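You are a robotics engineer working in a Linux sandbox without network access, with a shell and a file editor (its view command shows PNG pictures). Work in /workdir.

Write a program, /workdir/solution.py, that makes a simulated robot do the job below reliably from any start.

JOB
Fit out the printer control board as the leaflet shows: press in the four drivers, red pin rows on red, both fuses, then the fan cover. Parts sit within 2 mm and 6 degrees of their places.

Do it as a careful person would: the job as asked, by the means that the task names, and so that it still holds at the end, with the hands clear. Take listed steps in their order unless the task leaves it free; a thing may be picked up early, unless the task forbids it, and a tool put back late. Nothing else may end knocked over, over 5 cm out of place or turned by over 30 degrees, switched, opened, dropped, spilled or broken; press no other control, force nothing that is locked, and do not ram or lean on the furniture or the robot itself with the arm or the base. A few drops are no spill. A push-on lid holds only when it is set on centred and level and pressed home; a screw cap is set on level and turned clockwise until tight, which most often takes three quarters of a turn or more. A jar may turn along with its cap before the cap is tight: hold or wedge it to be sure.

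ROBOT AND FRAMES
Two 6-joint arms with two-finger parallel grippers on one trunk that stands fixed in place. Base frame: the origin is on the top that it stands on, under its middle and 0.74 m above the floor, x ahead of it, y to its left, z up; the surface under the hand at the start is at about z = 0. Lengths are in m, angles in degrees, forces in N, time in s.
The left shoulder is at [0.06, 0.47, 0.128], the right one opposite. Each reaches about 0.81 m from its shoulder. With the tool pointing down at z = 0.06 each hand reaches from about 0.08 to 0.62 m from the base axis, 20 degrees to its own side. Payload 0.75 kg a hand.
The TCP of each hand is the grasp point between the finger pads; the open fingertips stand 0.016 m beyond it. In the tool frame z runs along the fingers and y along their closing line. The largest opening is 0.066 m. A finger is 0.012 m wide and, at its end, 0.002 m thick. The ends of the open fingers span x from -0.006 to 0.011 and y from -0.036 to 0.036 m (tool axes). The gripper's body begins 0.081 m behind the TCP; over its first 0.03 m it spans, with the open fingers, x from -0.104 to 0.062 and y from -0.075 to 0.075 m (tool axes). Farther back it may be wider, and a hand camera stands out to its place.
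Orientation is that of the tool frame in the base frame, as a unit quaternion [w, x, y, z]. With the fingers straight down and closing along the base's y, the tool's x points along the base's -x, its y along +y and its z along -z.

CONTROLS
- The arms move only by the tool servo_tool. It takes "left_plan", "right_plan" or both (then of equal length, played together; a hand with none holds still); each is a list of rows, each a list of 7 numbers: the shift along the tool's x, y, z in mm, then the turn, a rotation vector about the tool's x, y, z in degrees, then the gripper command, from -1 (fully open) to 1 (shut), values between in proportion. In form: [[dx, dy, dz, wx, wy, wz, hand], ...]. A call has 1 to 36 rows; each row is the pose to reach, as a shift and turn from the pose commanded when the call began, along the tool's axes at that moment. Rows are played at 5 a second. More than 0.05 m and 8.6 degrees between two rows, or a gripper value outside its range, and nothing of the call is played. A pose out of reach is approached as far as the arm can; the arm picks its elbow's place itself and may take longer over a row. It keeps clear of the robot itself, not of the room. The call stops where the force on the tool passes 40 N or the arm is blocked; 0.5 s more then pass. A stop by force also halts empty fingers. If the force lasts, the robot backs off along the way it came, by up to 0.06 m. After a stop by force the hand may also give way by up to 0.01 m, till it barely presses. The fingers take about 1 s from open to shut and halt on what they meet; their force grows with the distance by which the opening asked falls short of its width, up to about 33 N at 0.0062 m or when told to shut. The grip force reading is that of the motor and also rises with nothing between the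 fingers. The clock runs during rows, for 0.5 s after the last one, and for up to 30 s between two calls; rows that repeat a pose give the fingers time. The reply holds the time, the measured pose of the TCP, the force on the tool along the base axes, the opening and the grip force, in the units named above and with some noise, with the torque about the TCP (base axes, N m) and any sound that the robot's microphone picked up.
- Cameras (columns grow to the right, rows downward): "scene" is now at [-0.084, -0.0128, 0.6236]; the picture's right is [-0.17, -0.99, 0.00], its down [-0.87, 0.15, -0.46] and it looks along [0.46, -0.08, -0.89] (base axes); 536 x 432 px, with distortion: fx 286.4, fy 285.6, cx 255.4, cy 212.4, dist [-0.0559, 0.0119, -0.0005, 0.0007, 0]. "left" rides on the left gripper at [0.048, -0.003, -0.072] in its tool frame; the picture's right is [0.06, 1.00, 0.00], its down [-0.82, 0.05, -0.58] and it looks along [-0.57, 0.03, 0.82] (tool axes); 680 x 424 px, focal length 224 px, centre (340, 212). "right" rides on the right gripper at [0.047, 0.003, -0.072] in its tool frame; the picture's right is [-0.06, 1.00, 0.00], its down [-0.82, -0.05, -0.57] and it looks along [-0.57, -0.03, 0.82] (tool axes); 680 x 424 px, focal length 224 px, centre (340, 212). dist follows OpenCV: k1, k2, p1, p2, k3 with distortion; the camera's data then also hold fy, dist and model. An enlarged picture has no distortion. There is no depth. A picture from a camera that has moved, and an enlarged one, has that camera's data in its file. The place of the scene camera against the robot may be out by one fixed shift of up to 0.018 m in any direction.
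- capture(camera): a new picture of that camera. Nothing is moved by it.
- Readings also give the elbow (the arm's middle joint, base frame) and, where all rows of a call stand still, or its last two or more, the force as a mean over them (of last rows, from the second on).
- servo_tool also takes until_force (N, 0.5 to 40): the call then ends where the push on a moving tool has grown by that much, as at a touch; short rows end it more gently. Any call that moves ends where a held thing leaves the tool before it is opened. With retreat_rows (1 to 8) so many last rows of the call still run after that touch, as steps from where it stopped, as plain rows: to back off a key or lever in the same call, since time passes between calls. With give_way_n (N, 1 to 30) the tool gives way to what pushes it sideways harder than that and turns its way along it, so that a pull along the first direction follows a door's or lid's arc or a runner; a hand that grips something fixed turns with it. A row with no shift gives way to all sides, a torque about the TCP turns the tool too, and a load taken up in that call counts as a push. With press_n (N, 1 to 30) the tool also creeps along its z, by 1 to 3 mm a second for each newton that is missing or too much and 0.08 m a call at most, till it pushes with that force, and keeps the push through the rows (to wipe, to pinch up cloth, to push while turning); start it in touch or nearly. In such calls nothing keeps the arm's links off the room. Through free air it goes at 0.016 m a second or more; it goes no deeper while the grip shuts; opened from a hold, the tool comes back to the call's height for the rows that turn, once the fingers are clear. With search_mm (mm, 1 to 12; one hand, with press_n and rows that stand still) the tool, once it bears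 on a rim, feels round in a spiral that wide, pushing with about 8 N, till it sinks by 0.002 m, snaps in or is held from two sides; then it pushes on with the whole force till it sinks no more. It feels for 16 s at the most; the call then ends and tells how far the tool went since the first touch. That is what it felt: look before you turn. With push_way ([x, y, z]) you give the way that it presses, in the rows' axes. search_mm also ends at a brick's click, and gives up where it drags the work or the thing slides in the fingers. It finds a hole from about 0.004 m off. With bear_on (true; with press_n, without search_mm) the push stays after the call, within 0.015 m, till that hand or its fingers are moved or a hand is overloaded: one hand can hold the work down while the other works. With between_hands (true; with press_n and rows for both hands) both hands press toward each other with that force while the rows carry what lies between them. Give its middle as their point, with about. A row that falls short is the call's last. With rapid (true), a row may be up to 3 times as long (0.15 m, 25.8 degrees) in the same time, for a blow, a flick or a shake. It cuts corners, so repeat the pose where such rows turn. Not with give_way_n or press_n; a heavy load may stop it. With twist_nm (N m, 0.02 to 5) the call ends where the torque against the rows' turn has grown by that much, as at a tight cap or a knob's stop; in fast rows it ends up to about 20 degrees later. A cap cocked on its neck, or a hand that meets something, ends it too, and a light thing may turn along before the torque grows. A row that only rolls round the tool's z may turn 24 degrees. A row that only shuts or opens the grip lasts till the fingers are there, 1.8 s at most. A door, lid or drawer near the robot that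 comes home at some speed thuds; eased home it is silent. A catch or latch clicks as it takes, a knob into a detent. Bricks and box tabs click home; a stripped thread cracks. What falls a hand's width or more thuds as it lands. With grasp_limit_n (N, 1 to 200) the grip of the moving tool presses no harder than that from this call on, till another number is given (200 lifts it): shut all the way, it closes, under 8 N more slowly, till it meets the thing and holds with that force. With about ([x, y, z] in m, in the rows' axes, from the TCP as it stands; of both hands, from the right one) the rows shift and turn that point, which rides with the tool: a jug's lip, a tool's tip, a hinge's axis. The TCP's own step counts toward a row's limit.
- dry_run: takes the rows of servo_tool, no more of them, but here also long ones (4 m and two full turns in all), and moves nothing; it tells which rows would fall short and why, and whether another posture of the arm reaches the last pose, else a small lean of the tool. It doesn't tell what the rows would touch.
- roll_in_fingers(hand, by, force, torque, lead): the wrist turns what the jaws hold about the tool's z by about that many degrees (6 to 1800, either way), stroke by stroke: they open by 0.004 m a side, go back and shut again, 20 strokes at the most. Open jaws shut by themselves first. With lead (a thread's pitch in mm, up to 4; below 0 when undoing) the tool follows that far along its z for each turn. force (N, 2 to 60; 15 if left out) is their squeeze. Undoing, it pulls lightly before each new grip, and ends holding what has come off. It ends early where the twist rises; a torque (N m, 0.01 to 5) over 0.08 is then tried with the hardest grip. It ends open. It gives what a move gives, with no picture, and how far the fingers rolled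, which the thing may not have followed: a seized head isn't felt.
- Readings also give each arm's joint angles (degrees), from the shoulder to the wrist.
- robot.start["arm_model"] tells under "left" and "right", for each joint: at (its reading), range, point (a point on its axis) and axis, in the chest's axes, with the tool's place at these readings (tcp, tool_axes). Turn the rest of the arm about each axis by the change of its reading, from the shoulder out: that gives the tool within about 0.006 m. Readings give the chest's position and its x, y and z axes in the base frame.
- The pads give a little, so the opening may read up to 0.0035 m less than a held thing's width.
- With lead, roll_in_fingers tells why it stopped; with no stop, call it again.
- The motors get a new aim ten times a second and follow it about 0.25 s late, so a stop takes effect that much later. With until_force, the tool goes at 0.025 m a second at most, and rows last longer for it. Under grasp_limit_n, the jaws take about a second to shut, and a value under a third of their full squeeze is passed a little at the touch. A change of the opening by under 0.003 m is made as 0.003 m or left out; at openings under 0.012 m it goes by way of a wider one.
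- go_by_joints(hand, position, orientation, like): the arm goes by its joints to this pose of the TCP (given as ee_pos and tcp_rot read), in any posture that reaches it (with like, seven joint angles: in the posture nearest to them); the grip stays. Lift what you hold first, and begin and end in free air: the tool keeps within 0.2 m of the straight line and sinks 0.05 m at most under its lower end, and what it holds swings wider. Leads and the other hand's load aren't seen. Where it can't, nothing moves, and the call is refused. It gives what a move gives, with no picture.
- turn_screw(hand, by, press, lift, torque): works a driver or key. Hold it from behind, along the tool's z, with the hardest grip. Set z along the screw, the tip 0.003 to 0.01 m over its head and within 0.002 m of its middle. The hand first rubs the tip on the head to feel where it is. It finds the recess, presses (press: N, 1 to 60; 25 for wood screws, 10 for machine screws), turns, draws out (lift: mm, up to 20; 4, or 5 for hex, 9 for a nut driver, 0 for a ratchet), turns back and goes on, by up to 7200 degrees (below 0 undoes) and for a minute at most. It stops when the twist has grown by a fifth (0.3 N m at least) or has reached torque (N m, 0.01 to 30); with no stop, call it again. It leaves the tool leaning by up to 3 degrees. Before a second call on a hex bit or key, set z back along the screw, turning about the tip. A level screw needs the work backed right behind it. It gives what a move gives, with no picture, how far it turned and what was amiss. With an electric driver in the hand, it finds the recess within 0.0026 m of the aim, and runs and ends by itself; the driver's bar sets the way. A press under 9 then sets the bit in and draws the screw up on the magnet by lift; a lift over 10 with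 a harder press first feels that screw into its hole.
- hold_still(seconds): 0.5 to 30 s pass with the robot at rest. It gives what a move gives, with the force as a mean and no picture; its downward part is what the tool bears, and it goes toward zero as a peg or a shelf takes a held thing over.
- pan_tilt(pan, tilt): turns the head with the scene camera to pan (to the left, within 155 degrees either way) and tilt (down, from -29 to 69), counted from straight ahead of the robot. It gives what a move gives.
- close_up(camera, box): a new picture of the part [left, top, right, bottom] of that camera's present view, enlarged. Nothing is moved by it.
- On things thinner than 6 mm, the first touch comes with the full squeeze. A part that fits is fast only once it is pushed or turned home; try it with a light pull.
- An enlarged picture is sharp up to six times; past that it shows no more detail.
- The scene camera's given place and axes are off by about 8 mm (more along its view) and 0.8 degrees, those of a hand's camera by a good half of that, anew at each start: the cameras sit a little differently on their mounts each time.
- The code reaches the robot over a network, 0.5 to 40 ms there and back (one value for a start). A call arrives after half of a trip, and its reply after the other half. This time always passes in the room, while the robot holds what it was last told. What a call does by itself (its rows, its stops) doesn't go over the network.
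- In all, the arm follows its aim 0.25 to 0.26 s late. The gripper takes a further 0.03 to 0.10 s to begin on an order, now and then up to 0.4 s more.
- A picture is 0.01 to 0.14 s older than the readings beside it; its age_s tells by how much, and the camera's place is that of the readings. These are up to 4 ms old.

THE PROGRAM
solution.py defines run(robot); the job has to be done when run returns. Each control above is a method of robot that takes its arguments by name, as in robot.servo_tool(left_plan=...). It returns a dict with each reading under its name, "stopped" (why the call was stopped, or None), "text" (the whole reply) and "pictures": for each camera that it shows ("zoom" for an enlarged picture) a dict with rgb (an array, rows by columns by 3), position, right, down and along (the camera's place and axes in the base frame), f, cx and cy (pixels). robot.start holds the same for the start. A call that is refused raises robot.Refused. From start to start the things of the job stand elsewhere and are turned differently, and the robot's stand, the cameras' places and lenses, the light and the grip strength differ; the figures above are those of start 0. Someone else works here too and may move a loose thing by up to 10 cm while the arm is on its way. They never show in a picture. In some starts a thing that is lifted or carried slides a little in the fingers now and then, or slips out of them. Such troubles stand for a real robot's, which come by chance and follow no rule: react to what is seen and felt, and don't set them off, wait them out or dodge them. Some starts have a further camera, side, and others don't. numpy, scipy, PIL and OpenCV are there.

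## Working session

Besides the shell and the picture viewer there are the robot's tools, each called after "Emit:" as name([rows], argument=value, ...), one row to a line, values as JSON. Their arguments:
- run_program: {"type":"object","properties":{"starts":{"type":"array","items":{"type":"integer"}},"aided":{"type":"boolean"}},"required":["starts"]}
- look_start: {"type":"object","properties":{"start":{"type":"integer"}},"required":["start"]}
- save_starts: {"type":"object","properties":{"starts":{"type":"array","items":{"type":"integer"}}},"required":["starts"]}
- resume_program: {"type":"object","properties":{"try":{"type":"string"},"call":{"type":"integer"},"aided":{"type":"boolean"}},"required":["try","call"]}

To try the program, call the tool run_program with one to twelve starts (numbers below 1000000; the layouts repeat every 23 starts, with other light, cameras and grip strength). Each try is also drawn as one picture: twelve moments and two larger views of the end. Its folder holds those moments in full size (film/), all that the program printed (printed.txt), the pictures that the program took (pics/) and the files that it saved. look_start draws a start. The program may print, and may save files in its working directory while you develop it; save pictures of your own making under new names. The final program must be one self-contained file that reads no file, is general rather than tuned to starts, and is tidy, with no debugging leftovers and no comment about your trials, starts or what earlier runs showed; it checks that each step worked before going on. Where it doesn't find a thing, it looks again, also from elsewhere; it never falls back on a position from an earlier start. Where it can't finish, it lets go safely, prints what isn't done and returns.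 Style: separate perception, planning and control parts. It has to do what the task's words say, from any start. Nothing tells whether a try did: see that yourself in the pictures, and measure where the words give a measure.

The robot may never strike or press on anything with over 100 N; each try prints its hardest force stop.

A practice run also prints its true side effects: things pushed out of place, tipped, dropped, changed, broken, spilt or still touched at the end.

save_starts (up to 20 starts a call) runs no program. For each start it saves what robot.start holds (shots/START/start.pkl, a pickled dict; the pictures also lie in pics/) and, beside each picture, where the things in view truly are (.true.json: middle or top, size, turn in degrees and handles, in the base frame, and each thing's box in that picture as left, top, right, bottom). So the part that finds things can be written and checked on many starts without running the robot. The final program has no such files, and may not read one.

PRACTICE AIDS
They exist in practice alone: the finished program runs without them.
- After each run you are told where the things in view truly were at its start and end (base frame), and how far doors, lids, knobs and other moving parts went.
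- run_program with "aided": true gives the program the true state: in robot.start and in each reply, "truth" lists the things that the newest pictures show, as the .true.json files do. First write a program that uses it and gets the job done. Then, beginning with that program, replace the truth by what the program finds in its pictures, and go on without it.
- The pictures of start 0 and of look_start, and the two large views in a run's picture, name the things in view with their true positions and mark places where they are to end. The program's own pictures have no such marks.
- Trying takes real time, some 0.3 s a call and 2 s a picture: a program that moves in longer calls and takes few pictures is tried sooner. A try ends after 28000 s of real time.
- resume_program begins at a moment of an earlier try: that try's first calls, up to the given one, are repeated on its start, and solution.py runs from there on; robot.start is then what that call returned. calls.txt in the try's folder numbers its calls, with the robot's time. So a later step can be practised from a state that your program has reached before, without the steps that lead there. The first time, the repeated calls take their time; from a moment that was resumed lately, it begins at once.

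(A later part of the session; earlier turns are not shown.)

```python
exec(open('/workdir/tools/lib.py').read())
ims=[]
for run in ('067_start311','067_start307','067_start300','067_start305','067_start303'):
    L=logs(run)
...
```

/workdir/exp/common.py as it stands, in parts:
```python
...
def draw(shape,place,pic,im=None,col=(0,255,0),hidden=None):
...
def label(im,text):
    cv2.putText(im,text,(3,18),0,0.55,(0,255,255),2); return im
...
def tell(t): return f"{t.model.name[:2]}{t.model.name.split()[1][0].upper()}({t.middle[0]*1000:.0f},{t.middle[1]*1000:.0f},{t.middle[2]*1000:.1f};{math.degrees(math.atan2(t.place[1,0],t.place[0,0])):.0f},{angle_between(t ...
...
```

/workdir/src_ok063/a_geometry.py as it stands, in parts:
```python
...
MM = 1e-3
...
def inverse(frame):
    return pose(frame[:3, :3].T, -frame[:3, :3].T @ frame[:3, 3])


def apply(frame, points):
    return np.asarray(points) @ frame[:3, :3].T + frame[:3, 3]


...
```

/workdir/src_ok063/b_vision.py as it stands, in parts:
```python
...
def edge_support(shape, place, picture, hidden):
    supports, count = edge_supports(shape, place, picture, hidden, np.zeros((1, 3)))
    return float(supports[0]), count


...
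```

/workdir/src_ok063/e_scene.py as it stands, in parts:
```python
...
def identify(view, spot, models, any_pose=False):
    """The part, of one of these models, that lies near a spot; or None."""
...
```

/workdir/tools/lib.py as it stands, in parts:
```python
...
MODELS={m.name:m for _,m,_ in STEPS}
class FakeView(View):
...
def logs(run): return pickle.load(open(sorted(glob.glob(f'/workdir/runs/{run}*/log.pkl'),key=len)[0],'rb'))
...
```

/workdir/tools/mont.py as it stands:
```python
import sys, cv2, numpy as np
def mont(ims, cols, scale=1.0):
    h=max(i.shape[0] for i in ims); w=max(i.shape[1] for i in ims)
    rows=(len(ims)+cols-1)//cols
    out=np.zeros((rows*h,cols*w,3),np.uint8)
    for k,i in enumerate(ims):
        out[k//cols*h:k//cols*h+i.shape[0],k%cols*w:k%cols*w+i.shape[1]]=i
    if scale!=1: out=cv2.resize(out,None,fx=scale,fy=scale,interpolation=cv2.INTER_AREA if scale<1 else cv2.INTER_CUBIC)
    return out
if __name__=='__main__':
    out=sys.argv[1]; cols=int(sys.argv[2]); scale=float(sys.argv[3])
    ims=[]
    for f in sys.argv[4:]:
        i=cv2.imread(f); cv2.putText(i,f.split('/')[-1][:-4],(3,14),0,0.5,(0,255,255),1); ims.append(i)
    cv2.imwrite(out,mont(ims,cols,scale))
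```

View /workdir/m.png

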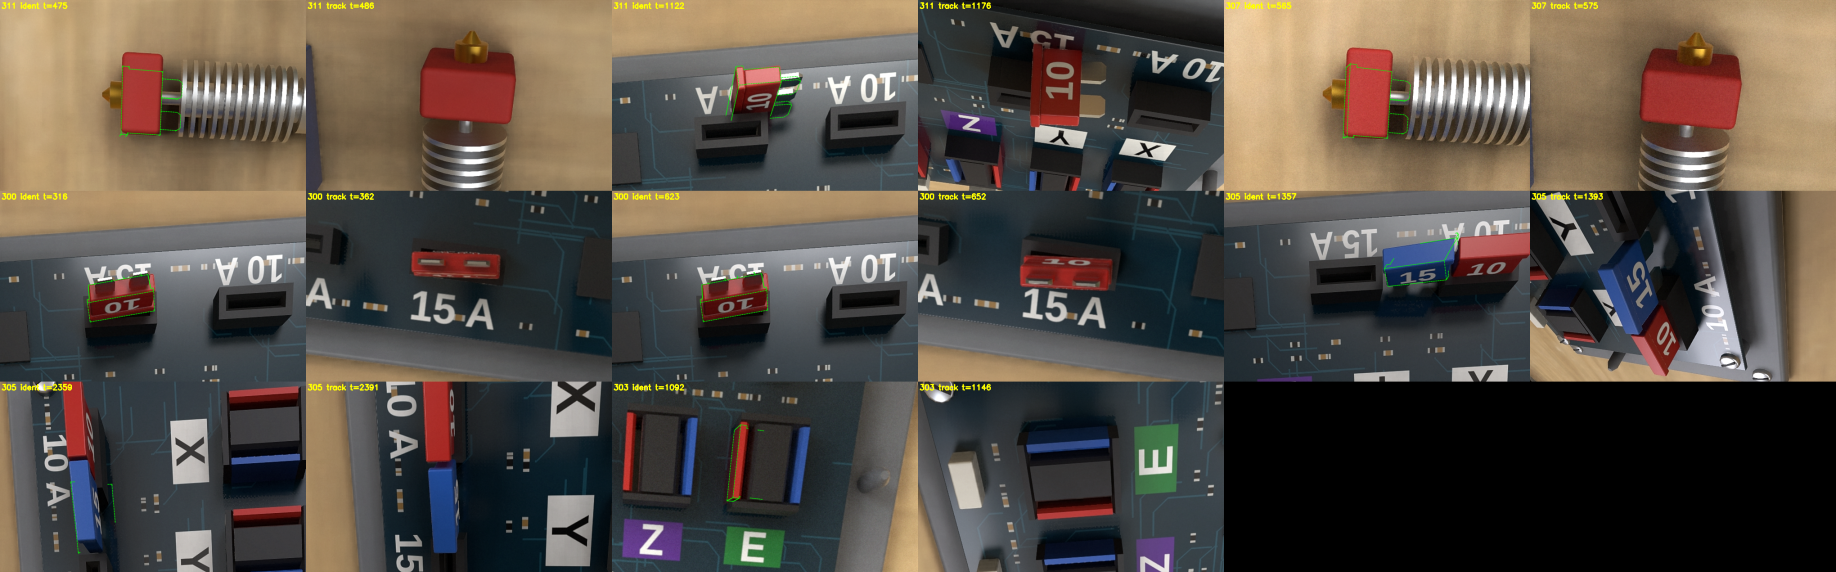

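```bash
cd /workdir; nproc; cat > dev/ghost2.py <<'E'
exec(open('/workdir/tools/lib.py').read())
import time
from multiprocessing import Pool
jobs=[]
for run in ('067_start311','067_start307','067_start300','067_start305','067_start303'):
    L=logs(run)
    n=0
    for i,e in enumerate(L):
        if e['name']=='track' and e['result'] is None:
            n+=1
            if run[-3:] in('311','307') and n not in (1,2,5): continue
            jobs.append((run,e))
def work(j):
    run,e=j
    v=FakeView(e); m=MODELS[e['args'][0]]; g=e['args'][1]; mid=apply(g,m.shape.middle)
    t=time.time()
    th=identify(v,mid-Z*4*MM,[m],True)
    im=np.clip(v.picture.rgb[:,:,::-1]*170,0,255).astype(np.uint8).copy()
    s=''
    if th:
        draw(m.shape,inverse(v.camera)@th.place,v.picture,im,hidden=v.hidden)
        s=tell(th)+' %.2f'%edge_support(m.shape,inverse(v.camera)@th.place,v.picture,v.hidden)[0]
    return label(im,f"{run[-3:]} t={e['t']:.0f}"),f"{run[-3:]} {e['t']:.0f} {s} {time.time()-t:.1f}s"
with Pool(4) as p: R=p.map(work,jobs)
for r in R: print(r[1])
cv2.imwrite('/workdir/m.png',mont([r[0] for r in R],6,0.45))
E
time python3 dev/ghost2.py
```

```text
2
311 486  5.9s
311 674  5.4s
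311 1176 reF(269,-18,17.9;145,71) 0.51 5.6s
307 575  5.1s
307 737  5.5s
300 362 reF(275,-24,31.8;-175,166) 0.51 5.7s
300 458  4.5s
300 562  5.4s
300 652 reF(276,-22,7.4;-45,80) 0.76 4.8s
300 764  5.1s
300 858 reF(271,-24,15.4;-175,5) 0.73 4.2s
300 954 reF(273,-25,28.4;-176,138) 0.54 4.2s
300 1152 reF(196,180,2.2;-139,87) 0.77 3.1s
305 1393 blF(274,-6,19.6;-179,9) 0.86 4.9s
305 2391 blF(273,-6,20.5;-0,10) 0.82 5.7s
305 2483  4.1s
303 1146  0.1s
303 1748  3.0s
303 2165  3.1s
real	0m23.680s
user	0m44.784s
sys	0m0.844s
```

View /workdir/m.png

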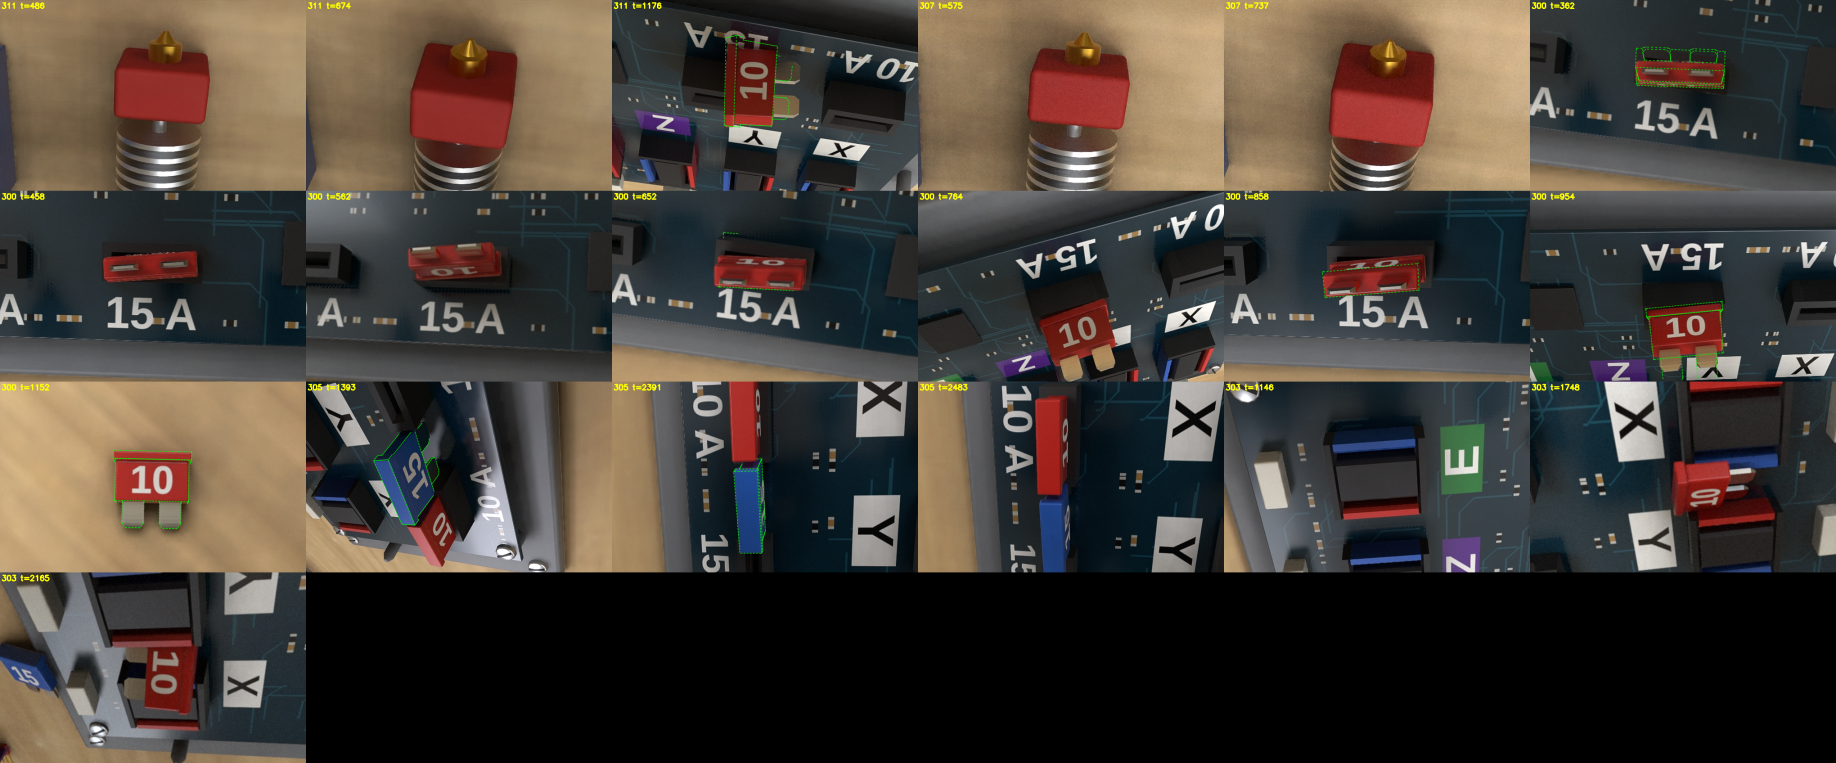

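```bash
cd /workdir; sed -n 1,312p src/b_vision.py
```

```text
# ======================================================================================
# Perception: colours, block models and their fit to pictures
# ======================================================================================

TABLE_TINT = np.array([1.0, 0.83, 0.60], np.float32)    # the wood under white light

# name: hue, its tolerance (degrees), ranges of saturation and of brightness (the table's is 1)
MATERIALS = {
    "table": (33, 14, (0.27, 0.62), (0.13, 3.0)),
    "red": (0, 14, (0.42, 1.1), (0.13, 3.0)),
    "blue": (219, 17, (0.42, 1.1), (0.20, 3.0)),
    "green": (132, 28, (0.33, 1.1), (0.13, 3.0)),
    "purple": (275, 28, (0.28, 1.1), (0.14, 3.0)),
    "white": (0, 999, (-1.0, 0.21), (0.33, 3.0)),
    "metal": (0, 999, (-1.0, 0.23), (0.20, 3.0)),
    "gold": (45, 14, (0.60, 1.1), (0.15, 3.0)),
    "dark": (0, 999, (-1.0, 1.1), (-1.0, 0.40)),
    "finger": (0, 999, (-1.0, 1.1), (-1.0, 0.42)),
}
GLOSSY = ("red", "blue", "green", "purple")             # glare makes these brighter and paler
MATERIAL_INDEX = {name: i for i, name in enumerate(MATERIALS)}


def soft_within(values, low, high, softness):
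    return np.clip(np.minimum(values - low, high - values) / softness + 0.5, 0, 1)


class Picture:
    """A picture of a hand camera; white holds the channel values of white that is as bright as the table."""

    def __init__(self, data, white):
        self.rgb = data["rgb"].astype(np.float32) / white
        self.f = data["f"]
        self.centre = np.array([data["cx"], data["cy"]]) - 0.5
        self.size = np.array(self.rgb.shape[1::-1])
        self.forget()

    def forget(self):
        """Frees the maps that were worked out from the picture."""
        self._maps, self._hsv = {}, None

    def project(self, points):
        return points[..., :2] / np.maximum(points[..., 2:], 1e-4) * self.f + self.centre

    def rays(self, pixels):
        flat = (np.asarray(pixels, float) - self.centre) / self.f
        return np.concatenate([flat, np.ones_like(flat[..., :1])], axis=-1)

    def holds(self, pixels, margin=0):
        return np.all((pixels >= margin) & (pixels <= self.size - 1 - margin), axis=-1)

    def likeness(self, material):
        """For each pixel, from 0 to 1, how much it looks like the material."""
        if material not in self._maps:
            if self._hsv is None:
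                self._hsv = cv2.split(cv2.cvtColor(cv2.GaussianBlur(self.rgb, (0, 0), 0.7) + 0.015, cv2.COLOR_RGB2HSV))
            hue, saturation, value = self._hsv
            centre, tolerance, saturations, values = MATERIALS[material]
            if material in GLOSSY:
                saturation = np.minimum(saturation * np.maximum(value / 0.7, 1), 1)
            self._maps[material] = (soft_within((hue - centre + 180) % 360 - 180, -tolerance, tolerance, 10)
                                    * soft_within(saturation, *saturations, 0.10)
                                    * soft_within(value, *values, 0.08)).astype(np.float32)
        return self._maps[material]

    def edges(self, blur=1.5):
        """For each pixel the way that its edge runs, as a doubled angle; clear edges have length 1 in any light."""
        if blur not in self._maps:
            root = cv2.GaussianBlur(np.sqrt(self.rgb + 0.02), (0, 0), blur)
            gx, gy = (cv2.Sobel(root, -1, *order) * blur for order in ((1, 0), (0, 1)))
            xx, xy, yy = ((a * b).sum(2) for a, b in ((gx, gx), (gx, gy), (gy, gy)))
            self._maps[blur] = np.dstack([xx - yy, 2 * xy]) / (xx + yy + 0.03)[..., None]
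        return self._maps[blur]


def sample(image, pixels):
    """The image's values at fractional pixels, given as rows x columns x 2."""
    pixels = pixels.astype(np.float32)
    return cv2.remap(image, pixels[..., 0], pixels[..., 1], cv2.INTER_LINEAR, borderMode=cv2.BORDER_REPLICATE)


class Shape:
    """A rigid thing made of blocks: (material, x range, y range, z range) in mm.

    Two more ranges give x and y at the second z, for a block that tapers. A material that ends
    in "?" takes up room, but its edges are not looked for.
    """

    FACES = [(0, 3, 1, 2), (4, 7, 6, 5), (0, 5, 4, 1), (2, 7, 3, 6), (0, 6, 2, 4), (1, 7, 5, 3)]
    EDGES = [(a, a | bit) for bit in (1, 2, 4) for a in range(8) if not a & bit]

    def __init__(self, blocks, spacing):
        self.materials = [block[0].rstrip("?") for block in blocks]
        self.kinds = np.array([MATERIAL_INDEX[name] for name in self.materials] + [-1])
        self.blocks = np.array([self.block_corners(*block[1:]) for block in blocks]) * MM
        self.corners = self.blocks.reshape(-1, 3)
        self.middle = (self.corners.min(0) + self.corners.max(0)) / 2
        self.radius = np.linalg.norm(self.corners - self.middle, axis=1).max()
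        quads = self.blocks[:, self.FACES] / MM
        normals = unit(np.cross(quads[:, :, 1] - quads[:, :, 0], quads[:, :, 3] - quads[:, :, 2]))
        normals *= np.sign(np.sum(normals * (quads.mean(2) - quads.mean((1, 2))[:, None]), -1, keepdims=True))
        self.normals = normals.transpose(1, 0, 2).astype(np.float32)
        self.offsets = np.sum(normals * quads.mean(2), -1).T * MM
        spots = [(index, a, b, (step + 0.5) / count)
                 for index, block in enumerate(blocks) if not block[0].endswith("?") for a, b in self.EDGES
                 for count in [int(np.linalg.norm(self.blocks[index, a] - self.blocks[index, b]) / spacing / MM + 0.4)]
                 for step in range(count)]
        self.owners, self.starts, self.ends, self.shares = map(np.array, zip(*spots))
        spans = self.blocks[self.owners, self.ends] - self.blocks[self.owners, self.starts]
        self.edge_points = self.blocks[self.owners, self.starts] + self.shares[:, None] * spans
        self.directions = unit(spans)

    @staticmethod
    def block_corners(xs, ys, zs, far_xs=None, far_ys=None):
        levels = ((xs, ys), (far_xs or xs, far_ys or ys))
        return [(levels[k][0][i], levels[k][1][j], zs[k]) for i in (0, 1) for j in (0, 1) for k in (0, 1)]

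    def cast(self, place, rays):
        """Depth, block (-1 for none) and face that camera rays meet, with the shape at a place."""
        origin = -place[:3, :3].T @ place[:3, 3]
        rates = (rays @ place[:3, :3]).astype(np.float32) @ self.normals.transpose(0, 2, 1) + np.float32(1e-9)
        depths = (self.offsets - self.normals @ origin).astype(np.float32)[:, None] / rates
        entries = np.where(rates < 0, depths, np.float32(-1))
        near = entries.max(0)
        near[(near > np.where(rates < 0, np.float32(9), depths).min(0)) | (near < 0)] = np.inf
        block = near.argmin(1)
        rows = np.arange(len(rays))
        depth = near[rows, block]
        return depth, np.where(np.isfinite(depth), block, -1), entries[:, rows, block].argmax(0)

    def hides(self, place, points):
        """Which of these points (camera frame) the shape stands in front of."""
        return self.cast(place, points)[0] < 0.995


@dataclass
class Edges:
    """Points on the edges of a shape that a picture should show, with the materials on their two sides."""
    picture: Picture
    index: np.ndarray
    before: np.ndarray
    after: np.ndarray


def edge_lines(shape, place, picture, index):
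    points = apply(place, shape.edge_points[index])
    pixels = picture.project(points)
    along = unit(picture.project(points + 0.1 * MM * shape.directions[index] @ place[:3, :3].T) - pixels)
    return points, pixels, np.column_stack([-along[:, 1], along[:, 0]])


def visible_edges(shape, place, picture, hidden=None):
    index = np.arange(len(shape.edge_points))
    points, pixels, normals = edge_lines(shape, place, picture, index)
    keep = picture.holds(pixels, 5) & (points[:, 2] > 0.01)
    if hidden is not None:
        keep[keep] = ~hidden(points[keep])
    index, points, pixels, normals = index[keep], points[keep], pixels[keep], normals[keep]
    side = normals * (0.06 * MM * picture.f / points[:, 2:])
    depth_a, block_a, face_a = shape.cast(place, picture.rays(pixels - side))
    depth_b, block_b, face_b = shape.cast(place, picture.rays(pixels + side))
    before, after = shape.kinds[block_a], shape.kinds[block_b]
    in_front = np.abs(np.minimum(depth_a, depth_b) - points[:, 2]) < 0.5 * MM
    own = (block_a == shape.owners[index]) | (block_b == shape.owners[index])
    stepped = np.maximum(depth_a, depth_b) > points[:, 2] + 2 * MM
    keep = in_front & own & ((before != after) | (face_a != face_b) | stepped)
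    return Edges(picture, index[keep], before[keep], after[keep])


def find_edges(shape, place, edges, reach, sharp):
    """Looks across each edge for the step between its two materials or, if sharp, for the steepest change.

    Returns for each edge point where the step lies, the normal and a weight from 0 to 1.
    """
    picture = edges.picture
    points, pixels, normals = edge_lines(shape, place, picture, edges.index)
    stride = np.maximum(reach * picture.f / points[:, 2] / 8, 0.5)
    steps = np.arange(-11, 12)
    track = pixels[:, None] + normals[:, None] * (stride[:, None] * steps)[..., None]
    sides = np.zeros((2,) + track.shape[:2], np.float32)
    for material in set(shape.materials):
        kind = MATERIAL_INDEX[material]
        for values, kinds in zip(sides, (edges.before, edges.after)):
            if np.any(kinds == kind):
                values[kinds == kind] = sample(picture.likeness(material), track[kinds == kind])
    plain = [(kinds < 0) | (kinds == MATERIAL_INDEX["dark"]) for kinds in (edges.before, edges.after)]
    for this, other in ((0, 1), (1, 0)):
        rows = plain[this] & ~plain[other]
        sides[this][rows] = 1 - sides[other][rows]
    contrast = sides[0] - sides[1]
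    response = np.clip(sum(contrast[:, 3 - k:20 - k] - contrast[:, 3 + k:20 + k] for k in (1, 2, 3)) / 5, 0, 1)
    if sharp:
        colours = np.sqrt(np.maximum(sample(picture.rgb, track), 0) + 0.02)
        change = np.linalg.norm(colours[:, 4:21] - colours[:, 2:19], axis=2)
        fitting = np.where((edges.before == edges.after)[:, None], 0.5 * sides[0][:, 3:20], 0.15 + response)
        response = change / (change.max(1, keepdims=True) + 0.06) * np.minimum(fitting, 1)
    best = (response * (1 - 0.5 * (steps[3:20] / 8) ** 2)).argmax(1).clip(1, 15)
    rows = np.arange(len(best))
    left, top, right = (response[rows, best + k] for k in (-1, 0, 1))
    fraction = np.clip((right - left) / (2 * np.maximum(2 * top - left - right, 1e-3)), -0.5, 0.5)
    return pixels + normals * ((best - 8 + fraction) * stride)[:, None], normals, top


@dataclass
class Fit:
    """A shape's pose in the camera's frame, the share of its edges that were found there and their count."""
    place: np.ndarray
    quality: float = 0.0
    count: int = 0
    information: np.ndarray = None


def belief(millimetres, degrees, axes=np.eye(3)):
    """The information matrix of a pose that may be off by so much along and about each of three axes."""
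    spreads = np.concatenate([np.multiply(millimetres, [MM] * 3), np.radians(np.multiply(degrees, [1] * 3))])
    both = np.kron(np.eye(2), axes)
    return both @ np.diag(spreads ** -2) @ both.T


def fit_shape(shape, place, pictures, reaches, hidden=None, prior=belief(20, 15)):
    """Moves a shape from a guessed place until its edges lie on those in pictures of one camera pose.

    reaches are the search distances (mm) of the rounds; prior is the belief in the guess.
    """
    guess, result = place, Fit(place)
    for reach in np.array(reaches) * MM:
        views = [visible_edges(shape, place, picture, hidden) for picture in pictures]
        views = [edges for edges in views if len(edges.index) >= 6]
        if not views:
            return Fit(place)
        found = [find_edges(shape, place, edges, reach, reach <= 0.6 * MM) for edges in views]
        local = np.vstack([shape.edge_points[edges.index] for edges in views])
        targets = np.vstack([edges.picture.rays(f[0])[:, :2] for edges, f in zip(views, found)])
        normals, weights = np.vstack([f[1] for f in found]), np.concatenate([f[2] for f in found])
        pixel = np.concatenate([np.full(len(edges.index), 1 / edges.picture.f) for edges in views])
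        for scale in (0.6, 0.35, 0.2, 0.2):
            points = apply(place, local)
            pivot = apply(place, shape.middle)
            flat = points[:, :2] / points[:, 2:]
            misses = np.sum((targets - flat) * normals, 1) * points[:, 2]
            spread = np.maximum(scale * reach, 0.6 * pixel * points[:, 2])
            gradient = np.column_stack([normals, -np.sum(flat * normals, 1)])
            jacobian = np.hstack([gradient, np.cross(points - pivot, gradient)])
            strength = weights / (1 + (misses / spread) ** 2) ** 2 / (3 * spread) ** 2
            information = jacobian.T @ (jacobian * strength[:, None])
            strayed = np.concatenate([pivot - apply(guess, shape.middle), rotvec(place[:3, :3] @ guess[:3, :3].T)])
            step = np.linalg.solve(information + prior, jacobian.T @ (strength * misses) - prior @ strayed)
            rotation = rot(step[3:])
            place = pose(rotation, pivot + step[:3] - rotation @ pivot) @ place
        outline = np.concatenate([edges.before != edges.after for edges in views])
        agreed = np.minimum(weights * 2, 1) * (np.abs(misses) < 2 * spread)
        result = Fit(place, float(agreed[outline].mean()) if outline.any() else 0.0, int(agreed.sum()), information)
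    return result


def edge_supports(shape, place, picture, hidden, shifts):
    """How well, up to 1, the picture's edges bear out a shape's pose under each shift, and at how many points.

    Colours play no part.
    """
    index = visible_edges(shape, place, picture, hidden).index
    if len(index) < 30:
        return np.zeros(len(shifts)), 0
    points, _, normals = edge_lines(shape, place, picture, index)
    ways = np.column_stack([normals[:, 0] ** 2 - normals[:, 1] ** 2, 2 * normals[:, 0] * normals[:, 1]])
    across = 1 - np.sum(unit(points) * (shape.directions[index] @ place[:3, :3].T), 1) ** 2      # 0 if seen end-on
    seen = sample(picture.edges(), picture.project(points + shifts[:, None]))
    return np.sum(seen * ways, 2) @ across / across.sum(), across.sum()


def edge_support(shape, place, picture, hidden):
    supports, count = edge_supports(shape, place, picture, hidden, np.zeros((1, 3)))
    return float(supports[0]), count


def scan(shape, places, picture, cell, leeway, unseen=False):
    """Slides the shape's coloured silhouette, at each of some places, over the picture by up to leeway (m).

    Returns (score, place) pairs, the best first. A score is the area (mm^2) that fits less that which does not;
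    unseen pixels count for nothing.
    """
    depth = apply(places[0], shape.middle)[2]
    zoom = min(depth / (cell * picture.f), 1.0)
    pad = int((leeway + 2 * shape.radius) * picture.f * zoom / depth) + 2
    size = np.maximum(np.round(picture.size * zoom).astype(int), 1)
    zoom = size / picture.size
    gains = {}
    for material in set(shape.materials) - {"dark"}:
        gain = picture.likeness(material) - 0.35 - 0.25 * picture.likeness("table") + 0.2 * picture.likeness("dark")
        gain = np.where(unseen, np.float32(0), gain)
        gains[MATERIAL_INDEX[material]] = np.pad(cv2.resize(gain, tuple(size), interpolation=cv2.INTER_AREA), pad)
    slack = int(leeway * picture.f * zoom[0] / depth) + 1
    results = []
    for place in places:
        corners = (picture.project(apply(place, shape.corners)) + 0.5) * zoom - 0.5
        low = np.maximum(np.floor(corners.min(0)).astype(int), slack - pad)
        high = np.minimum(np.ceil(corners.max(0)).astype(int) + 1, size + pad - slack)
        if np.any(high <= low):
            continue
        grid = np.stack(np.meshgrid(np.arange(low[0], high[0]), np.arange(low[1], high[1])), axis=-1)
        kinds = shape.kinds[shape.cast(place, picture.rays((grid.reshape(-1, 2) + 0.5) / zoom - 0.5))[1]]
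        window = tuple(slice(low[i] + pad - slack, high[i] + pad + slack) for i in (1, 0))
        total = sum(cv2.matchTemplate(gain[window], (kinds == kind).reshape(grid.shape[:2]).astype(np.float32),
                                      cv2.TM_CCORR) for kind, gain in gains.items())
        row, column = np.unravel_index(total.argmax(), total.shape)
        middle = apply(place, shape.middle)
        moved = picture.rays(picture.project(middle) + (np.array([column, row]) - slack) / zoom) * middle[2]
        area = (middle[2] / (picture.f * zoom[0] * MM)) ** 2
        results.append((float(total[row, column]) * area, shifted(place, moved - middle)))
    return sorted(results, key=lambda result: -result[0])
```

```bash
cd /workdir; sed -n 1,125p src/d_cameras.py; grep -n "class Model" -A60 src/c_models.py | head -120; cat exp/common.py | head -70
```

```text
# ======================================================================================
# Perception: the hand cameras, the board, and calibration of the arms against it
# ======================================================================================

def camera_pose(data):
    axes = np.column_stack([data["right"], data["down"], data["along"]])
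    return pose(Rotation.from_matrix(axes).as_matrix(), data["position"])


def table_white(rgb):
    """White as bright as the table, from a picture in which the table is the commonest bright colour."""
    colours = rgb[:260:3, ::3].reshape(-1, 3).astype(np.float32) + 1
    colours = colours[colours.sum(1) > 0.5 * np.median(colours.sum(1))]
    tints = np.log(colours[:, ::2] / colours[:, 1:2])
    distances = np.linalg.norm(tints - np.log(TABLE_TINT[::2] / TABLE_TINT[1]), axis=1)
    chosen = distances < 0.3
    for _ in range(5):
        chosen = np.linalg.norm(tints - np.median(tints[chosen] if chosen.any() else tints, 0), axis=1) < 0.12
    return np.median(colours[chosen], 0) / TABLE_TINT


def fill_outline(canvas, pixels, value):
    corners = np.round(np.clip(pixels, -30000, 30000) * 8).astype(np.int32)
    cv2.fillConvexPoly(canvas, cv2.convexHull(corners), value, shift=3)


class Eye:
    """The camera on one hand. mount is its calibrated pose in the tool frame."""

    def __init__(self, robot, arm):
        self.robot, self.arm = robot, arm
        self.read_mount = inverse(arm.read_tool) @ camera_pose(robot.start["pictures"][arm.side])
        self.mount = self.read_mount
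        self.white = None
        self.terms, self.strays = [0.1 * np.eye(6)], [np.zeros(6)]

    def look(self):
        data = self.robot.capture(camera=self.arm.side)["pictures"][self.arm.side]
        if self.white is None:
            self.white = table_white(data["rgb"])
        given, read = camera_pose(data) @ inverse(self.read_mount), self.arm.kinematics.forward(self.arm.q)
        self.terms.append(np.hstack([np.eye(3), given[:3, :3]]))
        self.strays.append(np.clip((given - read)[:3, 3], -4 * MM, 4 * MM))
        return View(self, data)

    def joints(self, data):
        """The joint angles at which a picture was taken.

        The camera's given place strays from the arm's readings by one shift in the base frame and one in the tool's.
        """
        given = camera_pose(data) @ inverse(self.read_mount)
        shifts = np.linalg.lstsq(np.vstack(self.terms), np.concatenate(self.strays), rcond=None)[0]
        return self.arm.kinematics.solve(shifted(given, -shifts[:3] - given[:3, :3] @ shifts[3:]))[0]

    def aimed_at(self, point, distance, yaw, tilt):
        """The tool pose from which a point is seen at a distance, above the fingertips."""
        tool = pointing_down(point, yaw, tilt)
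        return shifted(tool, -tool[:3, :3] @ (self.read_mount[:3, 3] + distance * unit([-0.2, 0, 1])))


class View:
    """A picture from one posture of an arm. While the arm stays there, parts of it can be enlarged."""

    def __init__(self, eye, data):
        self.eye, self.picture, self.q = eye, Picture(data, eye.white), eye.joints(data)
        self.screens = [(Shape(finger_blocks(eye.arm.opening, 0.5), 20), np.eye(4))]

    @property
    def tool(self):
        return self.eye.arm.kinematics.forward(self.q + self.eye.arm.offsets)

    @property
    def camera(self):
        return self.tool @ self.eye.mount

    def past(self, shape, place):
        """The same view, knowing that a shape at a pose of the base frame may stand in the way."""
        view = copy.copy(self)
        view.screens = self.screens + [(shape, inverse(self.tool) @ place)]
        return view

    def hidden(self, points):
        """Which of these points (camera frame) the fingers or other screens stand in front of."""
        return np.any([shape.hides(inverse(self.eye.mount) @ place, points) for shape, place in self.screens], axis=0)

    def pixels(self, points):
        """Where points of the base frame lie in the picture, and which of them it shows."""
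        local = apply(inverse(self.camera), np.reshape(points, (-1, 3)))
        pixels = self.picture.project(local)
        shown = self.picture.holds(pixels) & (local[:, 2] > 0.01)
        shown[shown] = ~self.hidden(local[shown])
        return pixels.reshape(np.shape(points)[:-1] + (2,)), shown.reshape(np.shape(points)[:-1])

    def on_plane(self, pixels, height):
        """The points of a level plane that are seen at these pixels."""
        rays = self.picture.rays(pixels) @ self.camera[:3, :3].T
        return self.camera[:3, 3] + rays * (height - self.camera[2, 3]) / np.minimum(rays[..., 2:], -1e-3)

    def enlarge(self, points, border=0.0):
        """A close-up that takes in these points of the base frame, with a border (m) around them."""
        local = apply(inverse(self.camera), np.reshape(points, (-1, 3)))
        pixels = np.clip(self.picture.project(local), 0, self.picture.size)
        extent = np.ptp(pixels, axis=0) + 2 * border * self.picture.f / max(local[:, 2].mean(), 0.03)
        size = self.picture.size * np.clip(np.max(extent / self.picture.size), 1 / 6, 0.95)
        corner = np.clip((pixels.min(0) + pixels.max(0) - size) / 2, 0, self.picture.size - size)
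        box = np.round(np.concatenate([corner, corner + size])).astype(int).tolist()
        data = self.eye.robot.close_up(camera=self.eye.arm.side, box=box)["pictures"]["zoom"]
        self.q = self.eye.joints(data)
        return Picture(data, self.eye.white)

    def outline(self, blocks, border, picture=None):
        """The pixels of a picture that blocks (corners in the base frame) cover, with a border."""
        picture = picture or self.picture
        mask = np.zeros(picture.rgb.shape[:2], np.uint8)
        for corners in apply(inverse(self.camera), np.reshape(blocks, (-1, 8, 3))):
            if corners[:, 2].min() > 0.005:
                fill_outline(mask, picture.project(corners), 1)
        return cv2.dilate(mask, np.ones((2 * border + 1,) * 2)) > 0

    def accounted(self, picture):
        """The pixels of a picture that show the fingers, or the screens' colours where these belong."""
        mask = self.outline(self.fingers, 0, picture)
        for shape, place in self.screens[1:]:
104:class Model:
105-    """A sort of part. rests are the ways it lies on a table; from each of its landings it settles safely into one."""
106-    name: str
107-    colour: str
108-    shape: Shape
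109-    rests: list
110-    landings: list
111-    grips: list
112-    symmetric: bool     # the same when turned half round
113-    lead_in: float      # how far above its seat it first meets the board
114-    catch: float        # how far above its seat it is safely in, and only a firm push takes it farther
115-
116-    @property
117-    def large(self):
118-        return self.shape.radius > 40 * MM
119-
120-    @property
121-    def slender(self):
122-        """Whether it would tip over under a push from above."""
123-        return np.ptp(self.shape.corners[:, 0]) < 0.5 * self.shape.corners[:, 2].max()
124-
125-    def resting(self, rest, yaw, spot):
126-        """Its pose when it lies with its middle over a spot of a level surface."""
127-        rotation = turn(Z, yaw) @ rest
128-        return pose(rotation, [*(spot - rotation @ self.shape.middle)[:2],
129-                               spot[2] - (self.shape.corners @ rotation[2]).min()])
130-
131-    def nearest_rest(self, place):
132-        """The orientation into which it sinks from a pose, on a level surface."""
133-        rest = max(self.rests, key=lambda rest: rest[2] @ place[2, :3])
134-        return align(place[:3, :3] @ rest[2], Z) @ place[:3, :3]
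135-
136-
137-def driver(colour):
138-    rests = [np.eye(3), turn(X, -105), turn(X, 105), turn(Y, 105), turn(Y, -105), turn(X, 180)]
139-    heat_sink, headers = (span(0, 7.0), span(0, 4.8), (5.0, 16.0)), (span(0, 10.17), span(0, 7.6), (0.5, 5.0))
140-    grips = [Grip(heat_sink, 0, 27, 7.3), Grip(heat_sink, 1, 22, 7.3), Grip(headers, 1, 26), Grip(headers, 0, 30)]
141-    landings = [turn(X, 14), turn(X, -14), *rests[1:5]]
142-    shape = Shape(driver_blocks(colour), 0.7)
143-    return Model(colour + " driver", colour, shape, rests, landings, grips, False, 6 * MM, 3 * MM)
144-
145-
146-def fuse(colour):
147-    rests = [turn(Y, 87), turn(Y, -87), turn(X, 87), turn(X, 180)]
148-    body, whole = (span(0, 2.0), span(0, 9.0), (0.0, 10.0)), (span(0, 1.2), span(0, 6.0), (-6.5, 12.2))
149-    grips = [Grip(body, 1, 28), Grip(body, 0, 15), Grip(whole, 2, 27)]
150-    shape = Shape(fuse_blocks(colour), 0.7)
151-    return Model(colour + " fuse", colour, shape, rests, rests[:2], grips, True, 6.5 * MM, 4.4 * MM)
152-
153-
154-def cover():
155-    rests = [np.eye(3), turn(Y, 90), turn(Y, -90), turn(Y, 180)]
156-    fan, bridge = (span(0, 14.0), span(0, 20.0), (48.0, 58.0)), (span(0, 24.0), span(0, 8.0), (44.0, 48.0))
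157-    feet = [(span(0, 24.0), span(y, 6.5), (0.0, 16.0)) for y in (-83, 83)]
158-    grips = [Grip(fan, 1, 53, 49.0), Grip(bridge, 0, 61)] + [Grip(foot, 1, 30) for foot in feet]
159-    return Model("fan cover", "red", Shape(cover_blocks(), 2.5), rests, rests[:3], grips, True, 12.5 * MM, 2.5 * MM)
160-
161-
162-WHITE_DRIVER, PURPLE_DRIVER, GREEN_DRIVER = driver("white"), driver("purple"), driver("green")
163-RED_FUSE, BLUE_FUSE = fuse("red"), fuse("blue")
164-COVER = cover()


import pickle, time
np.set_printoptions(precision=2,suppress=True,linewidth=200)
down=pointing_down
def draw(shape,place,pic,im=None,col=(0,255,0),hidden=None):
    if im is None: im=np.clip(pic.rgb[:,:,::-1]*170,0,255).astype(np.uint8).copy()
    e=visible_edges(shape,place,pic,hidden)
    if len(e.index):
        _,px,n=edge_lines(shape,place,pic,e.index)
        for p,nn in zip(px,n):
            t=np.array([nn[1],-nn[0]])*2
            cv2.line(im,tuple(((p-t)*16).astype(int)),tuple(((p+t)*16).astype(int)),col,1,cv2.LINE_AA,4)
    return im
def label(im,text):
    cv2.putText(im,text,(3,18),0,0.55,(0,255,255),2); return im
def show_relief(scene,name):
    h=scene.relief().heights[200:850,250:1150][::-1,::-1]
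    im=cv2.applyColorMap(np.clip(h*4000,0,255).astype(np.uint8),cv2.COLORMAP_TURBO); im[h==0]=0
    for t in scene.loose:
        u=1149-(t.middle[1]+0.75)*1000; v=849-(t.middle[0]+0.25)*1000
        cv2.putText(im,t.model.name[:2]+t.model.name.split()[1][0].upper(),(int(u)+12,int(v)),0,0.5,(255,255,255),1)
    cv2.imwrite(name,im)
def tell(t): return f"{t.model.name[:2]}{t.model.name.split()[1][0].upper()}({t.middle[0]*1000:.0f},{t.middle[1]*1000:.0f},{t.middle[2]*1000:.1f};{math.degrees(math.atan2(t.place[1,0],t.place[0,0])):.0f},{angle_between(t.place[:3,2],Z):.0f})"
def tellm(m):
    if m is None: return 'no plan'
    g=m.grasp(); tl=lambda T: round(math.copysign(angle_between(T[:3,2],-Z),-T[2,0]))
    return f"{m.arm.side} grip{m.thing.model.grips.index(m.grasps.grip)} tilt {tl(m.thing.place@g)}->{tl(m.end@g)} to {'SEAT' if m.seating else tell(Thing(m.thing.model,m.end))} cost {m.cost:.2f}"
LOG=[]
def _hook(name):
    real=globals()[name]
    def wrapped(view,*a,**k):
        shots=[]; enl=view.enlarge
        def keep(*x): shots.append(enl(*x)); return shots[-1]
        view.enlarge=keep
        try: r=real(view,*a,**k)
        finally: del view.enlarge
        p=shots[0]; plain=lambda v: v.name if isinstance(v,Model) else [plain(x) for x in v] if isinstance(v,list) else v
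        LOG.append(dict(name=name,t=view.eye.arm.reply['t'],args=[plain(x) for x in a],kw=k,camera=view.camera,mount=view.eye.mount,opening=view.eye.arm.opening,white=view.eye.white,
            jpg=cv2.imencode('.png',np.round(p.rgb*view.eye.white).astype(np.uint8))[1],f=p.f,centre=p.centre,held=[(([m.name for _,m,_ in STEPS if m.shape is s]+['board'])[0],T) for s,T in view.screens[1:]],
            result=(r.model.name,r.place) if isinstance(r,Thing) else (view.camera@r.place if isinstance(r,Fit) else r)))
        return r
    globals()[name]=wrapped
def hooks():
    for n in ('identify','track','sight_board','sight_in_seat'): _hook(n)
def dump(): pickle.dump(LOG,open('log.pkl','wb'))
def note(*a): print(*[round(x,3) if isinstance(x,float) else x for x in a],file=open('notes.txt','a'))
def snap(j,arm,name,at=None,border=0.02):
    v=j.eyes[arm].look(); p=v.enlarge(at if at is not None else apply(v.tool,TIP),border)
    cv2.imwrite(name+'.png',label(np.clip(p.rgb[:,:,::-1]*170,0,255).astype(np.uint8).copy(),name))
def save_scene(j,name='scene.pkl'):
    sc=j.scene
    pickle.dump(dict(board=sc.board,pillars=sc.pillars,clutter=sc.clutter.astype(np.float16),loose=[(t.model.name,t.place) for t in sc.loose],seated=[(t.model.name,t.place) for t in sc.seated],
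        t=j.working.reply['t'],arms=[(a.side,a.offsets,a.elbow_room) for a in j.arms],start={k:v for k,v in j.robot.start.items() if k!='pictures'}),open(name,'wb'))
def keep(view,shape,place,pic,name,guess=None):
    t=view.eye.arm.reply['t']; p=pic
    if guess is not None:
        LOG.append(dict(name='take',t=t,args=[[m.name for _,m,_ in STEPS if m.shape is shape][0],guess],kw={},camera=view.camera,mount=view.eye.mount,opening=view.eye.arm.opening,white=view.eye.white,
            jpg=cv2.imencode('.png',np.round(p.rgb*view.eye.white).astype(np.uint8))[1],f=p.f,centre=p.centre,held=[(([m.name for _,m,_ in STEPS if m.shape is s]+['board'])[0],T) for s,T in view.screens[1:]],result=view.camera@place))
    cv2.imwrite(f'{name}{t:04.0f}.jpg',label(draw(shape,place,pic,hidden=view.hidden),f'{name} {t:.0f}'))
```

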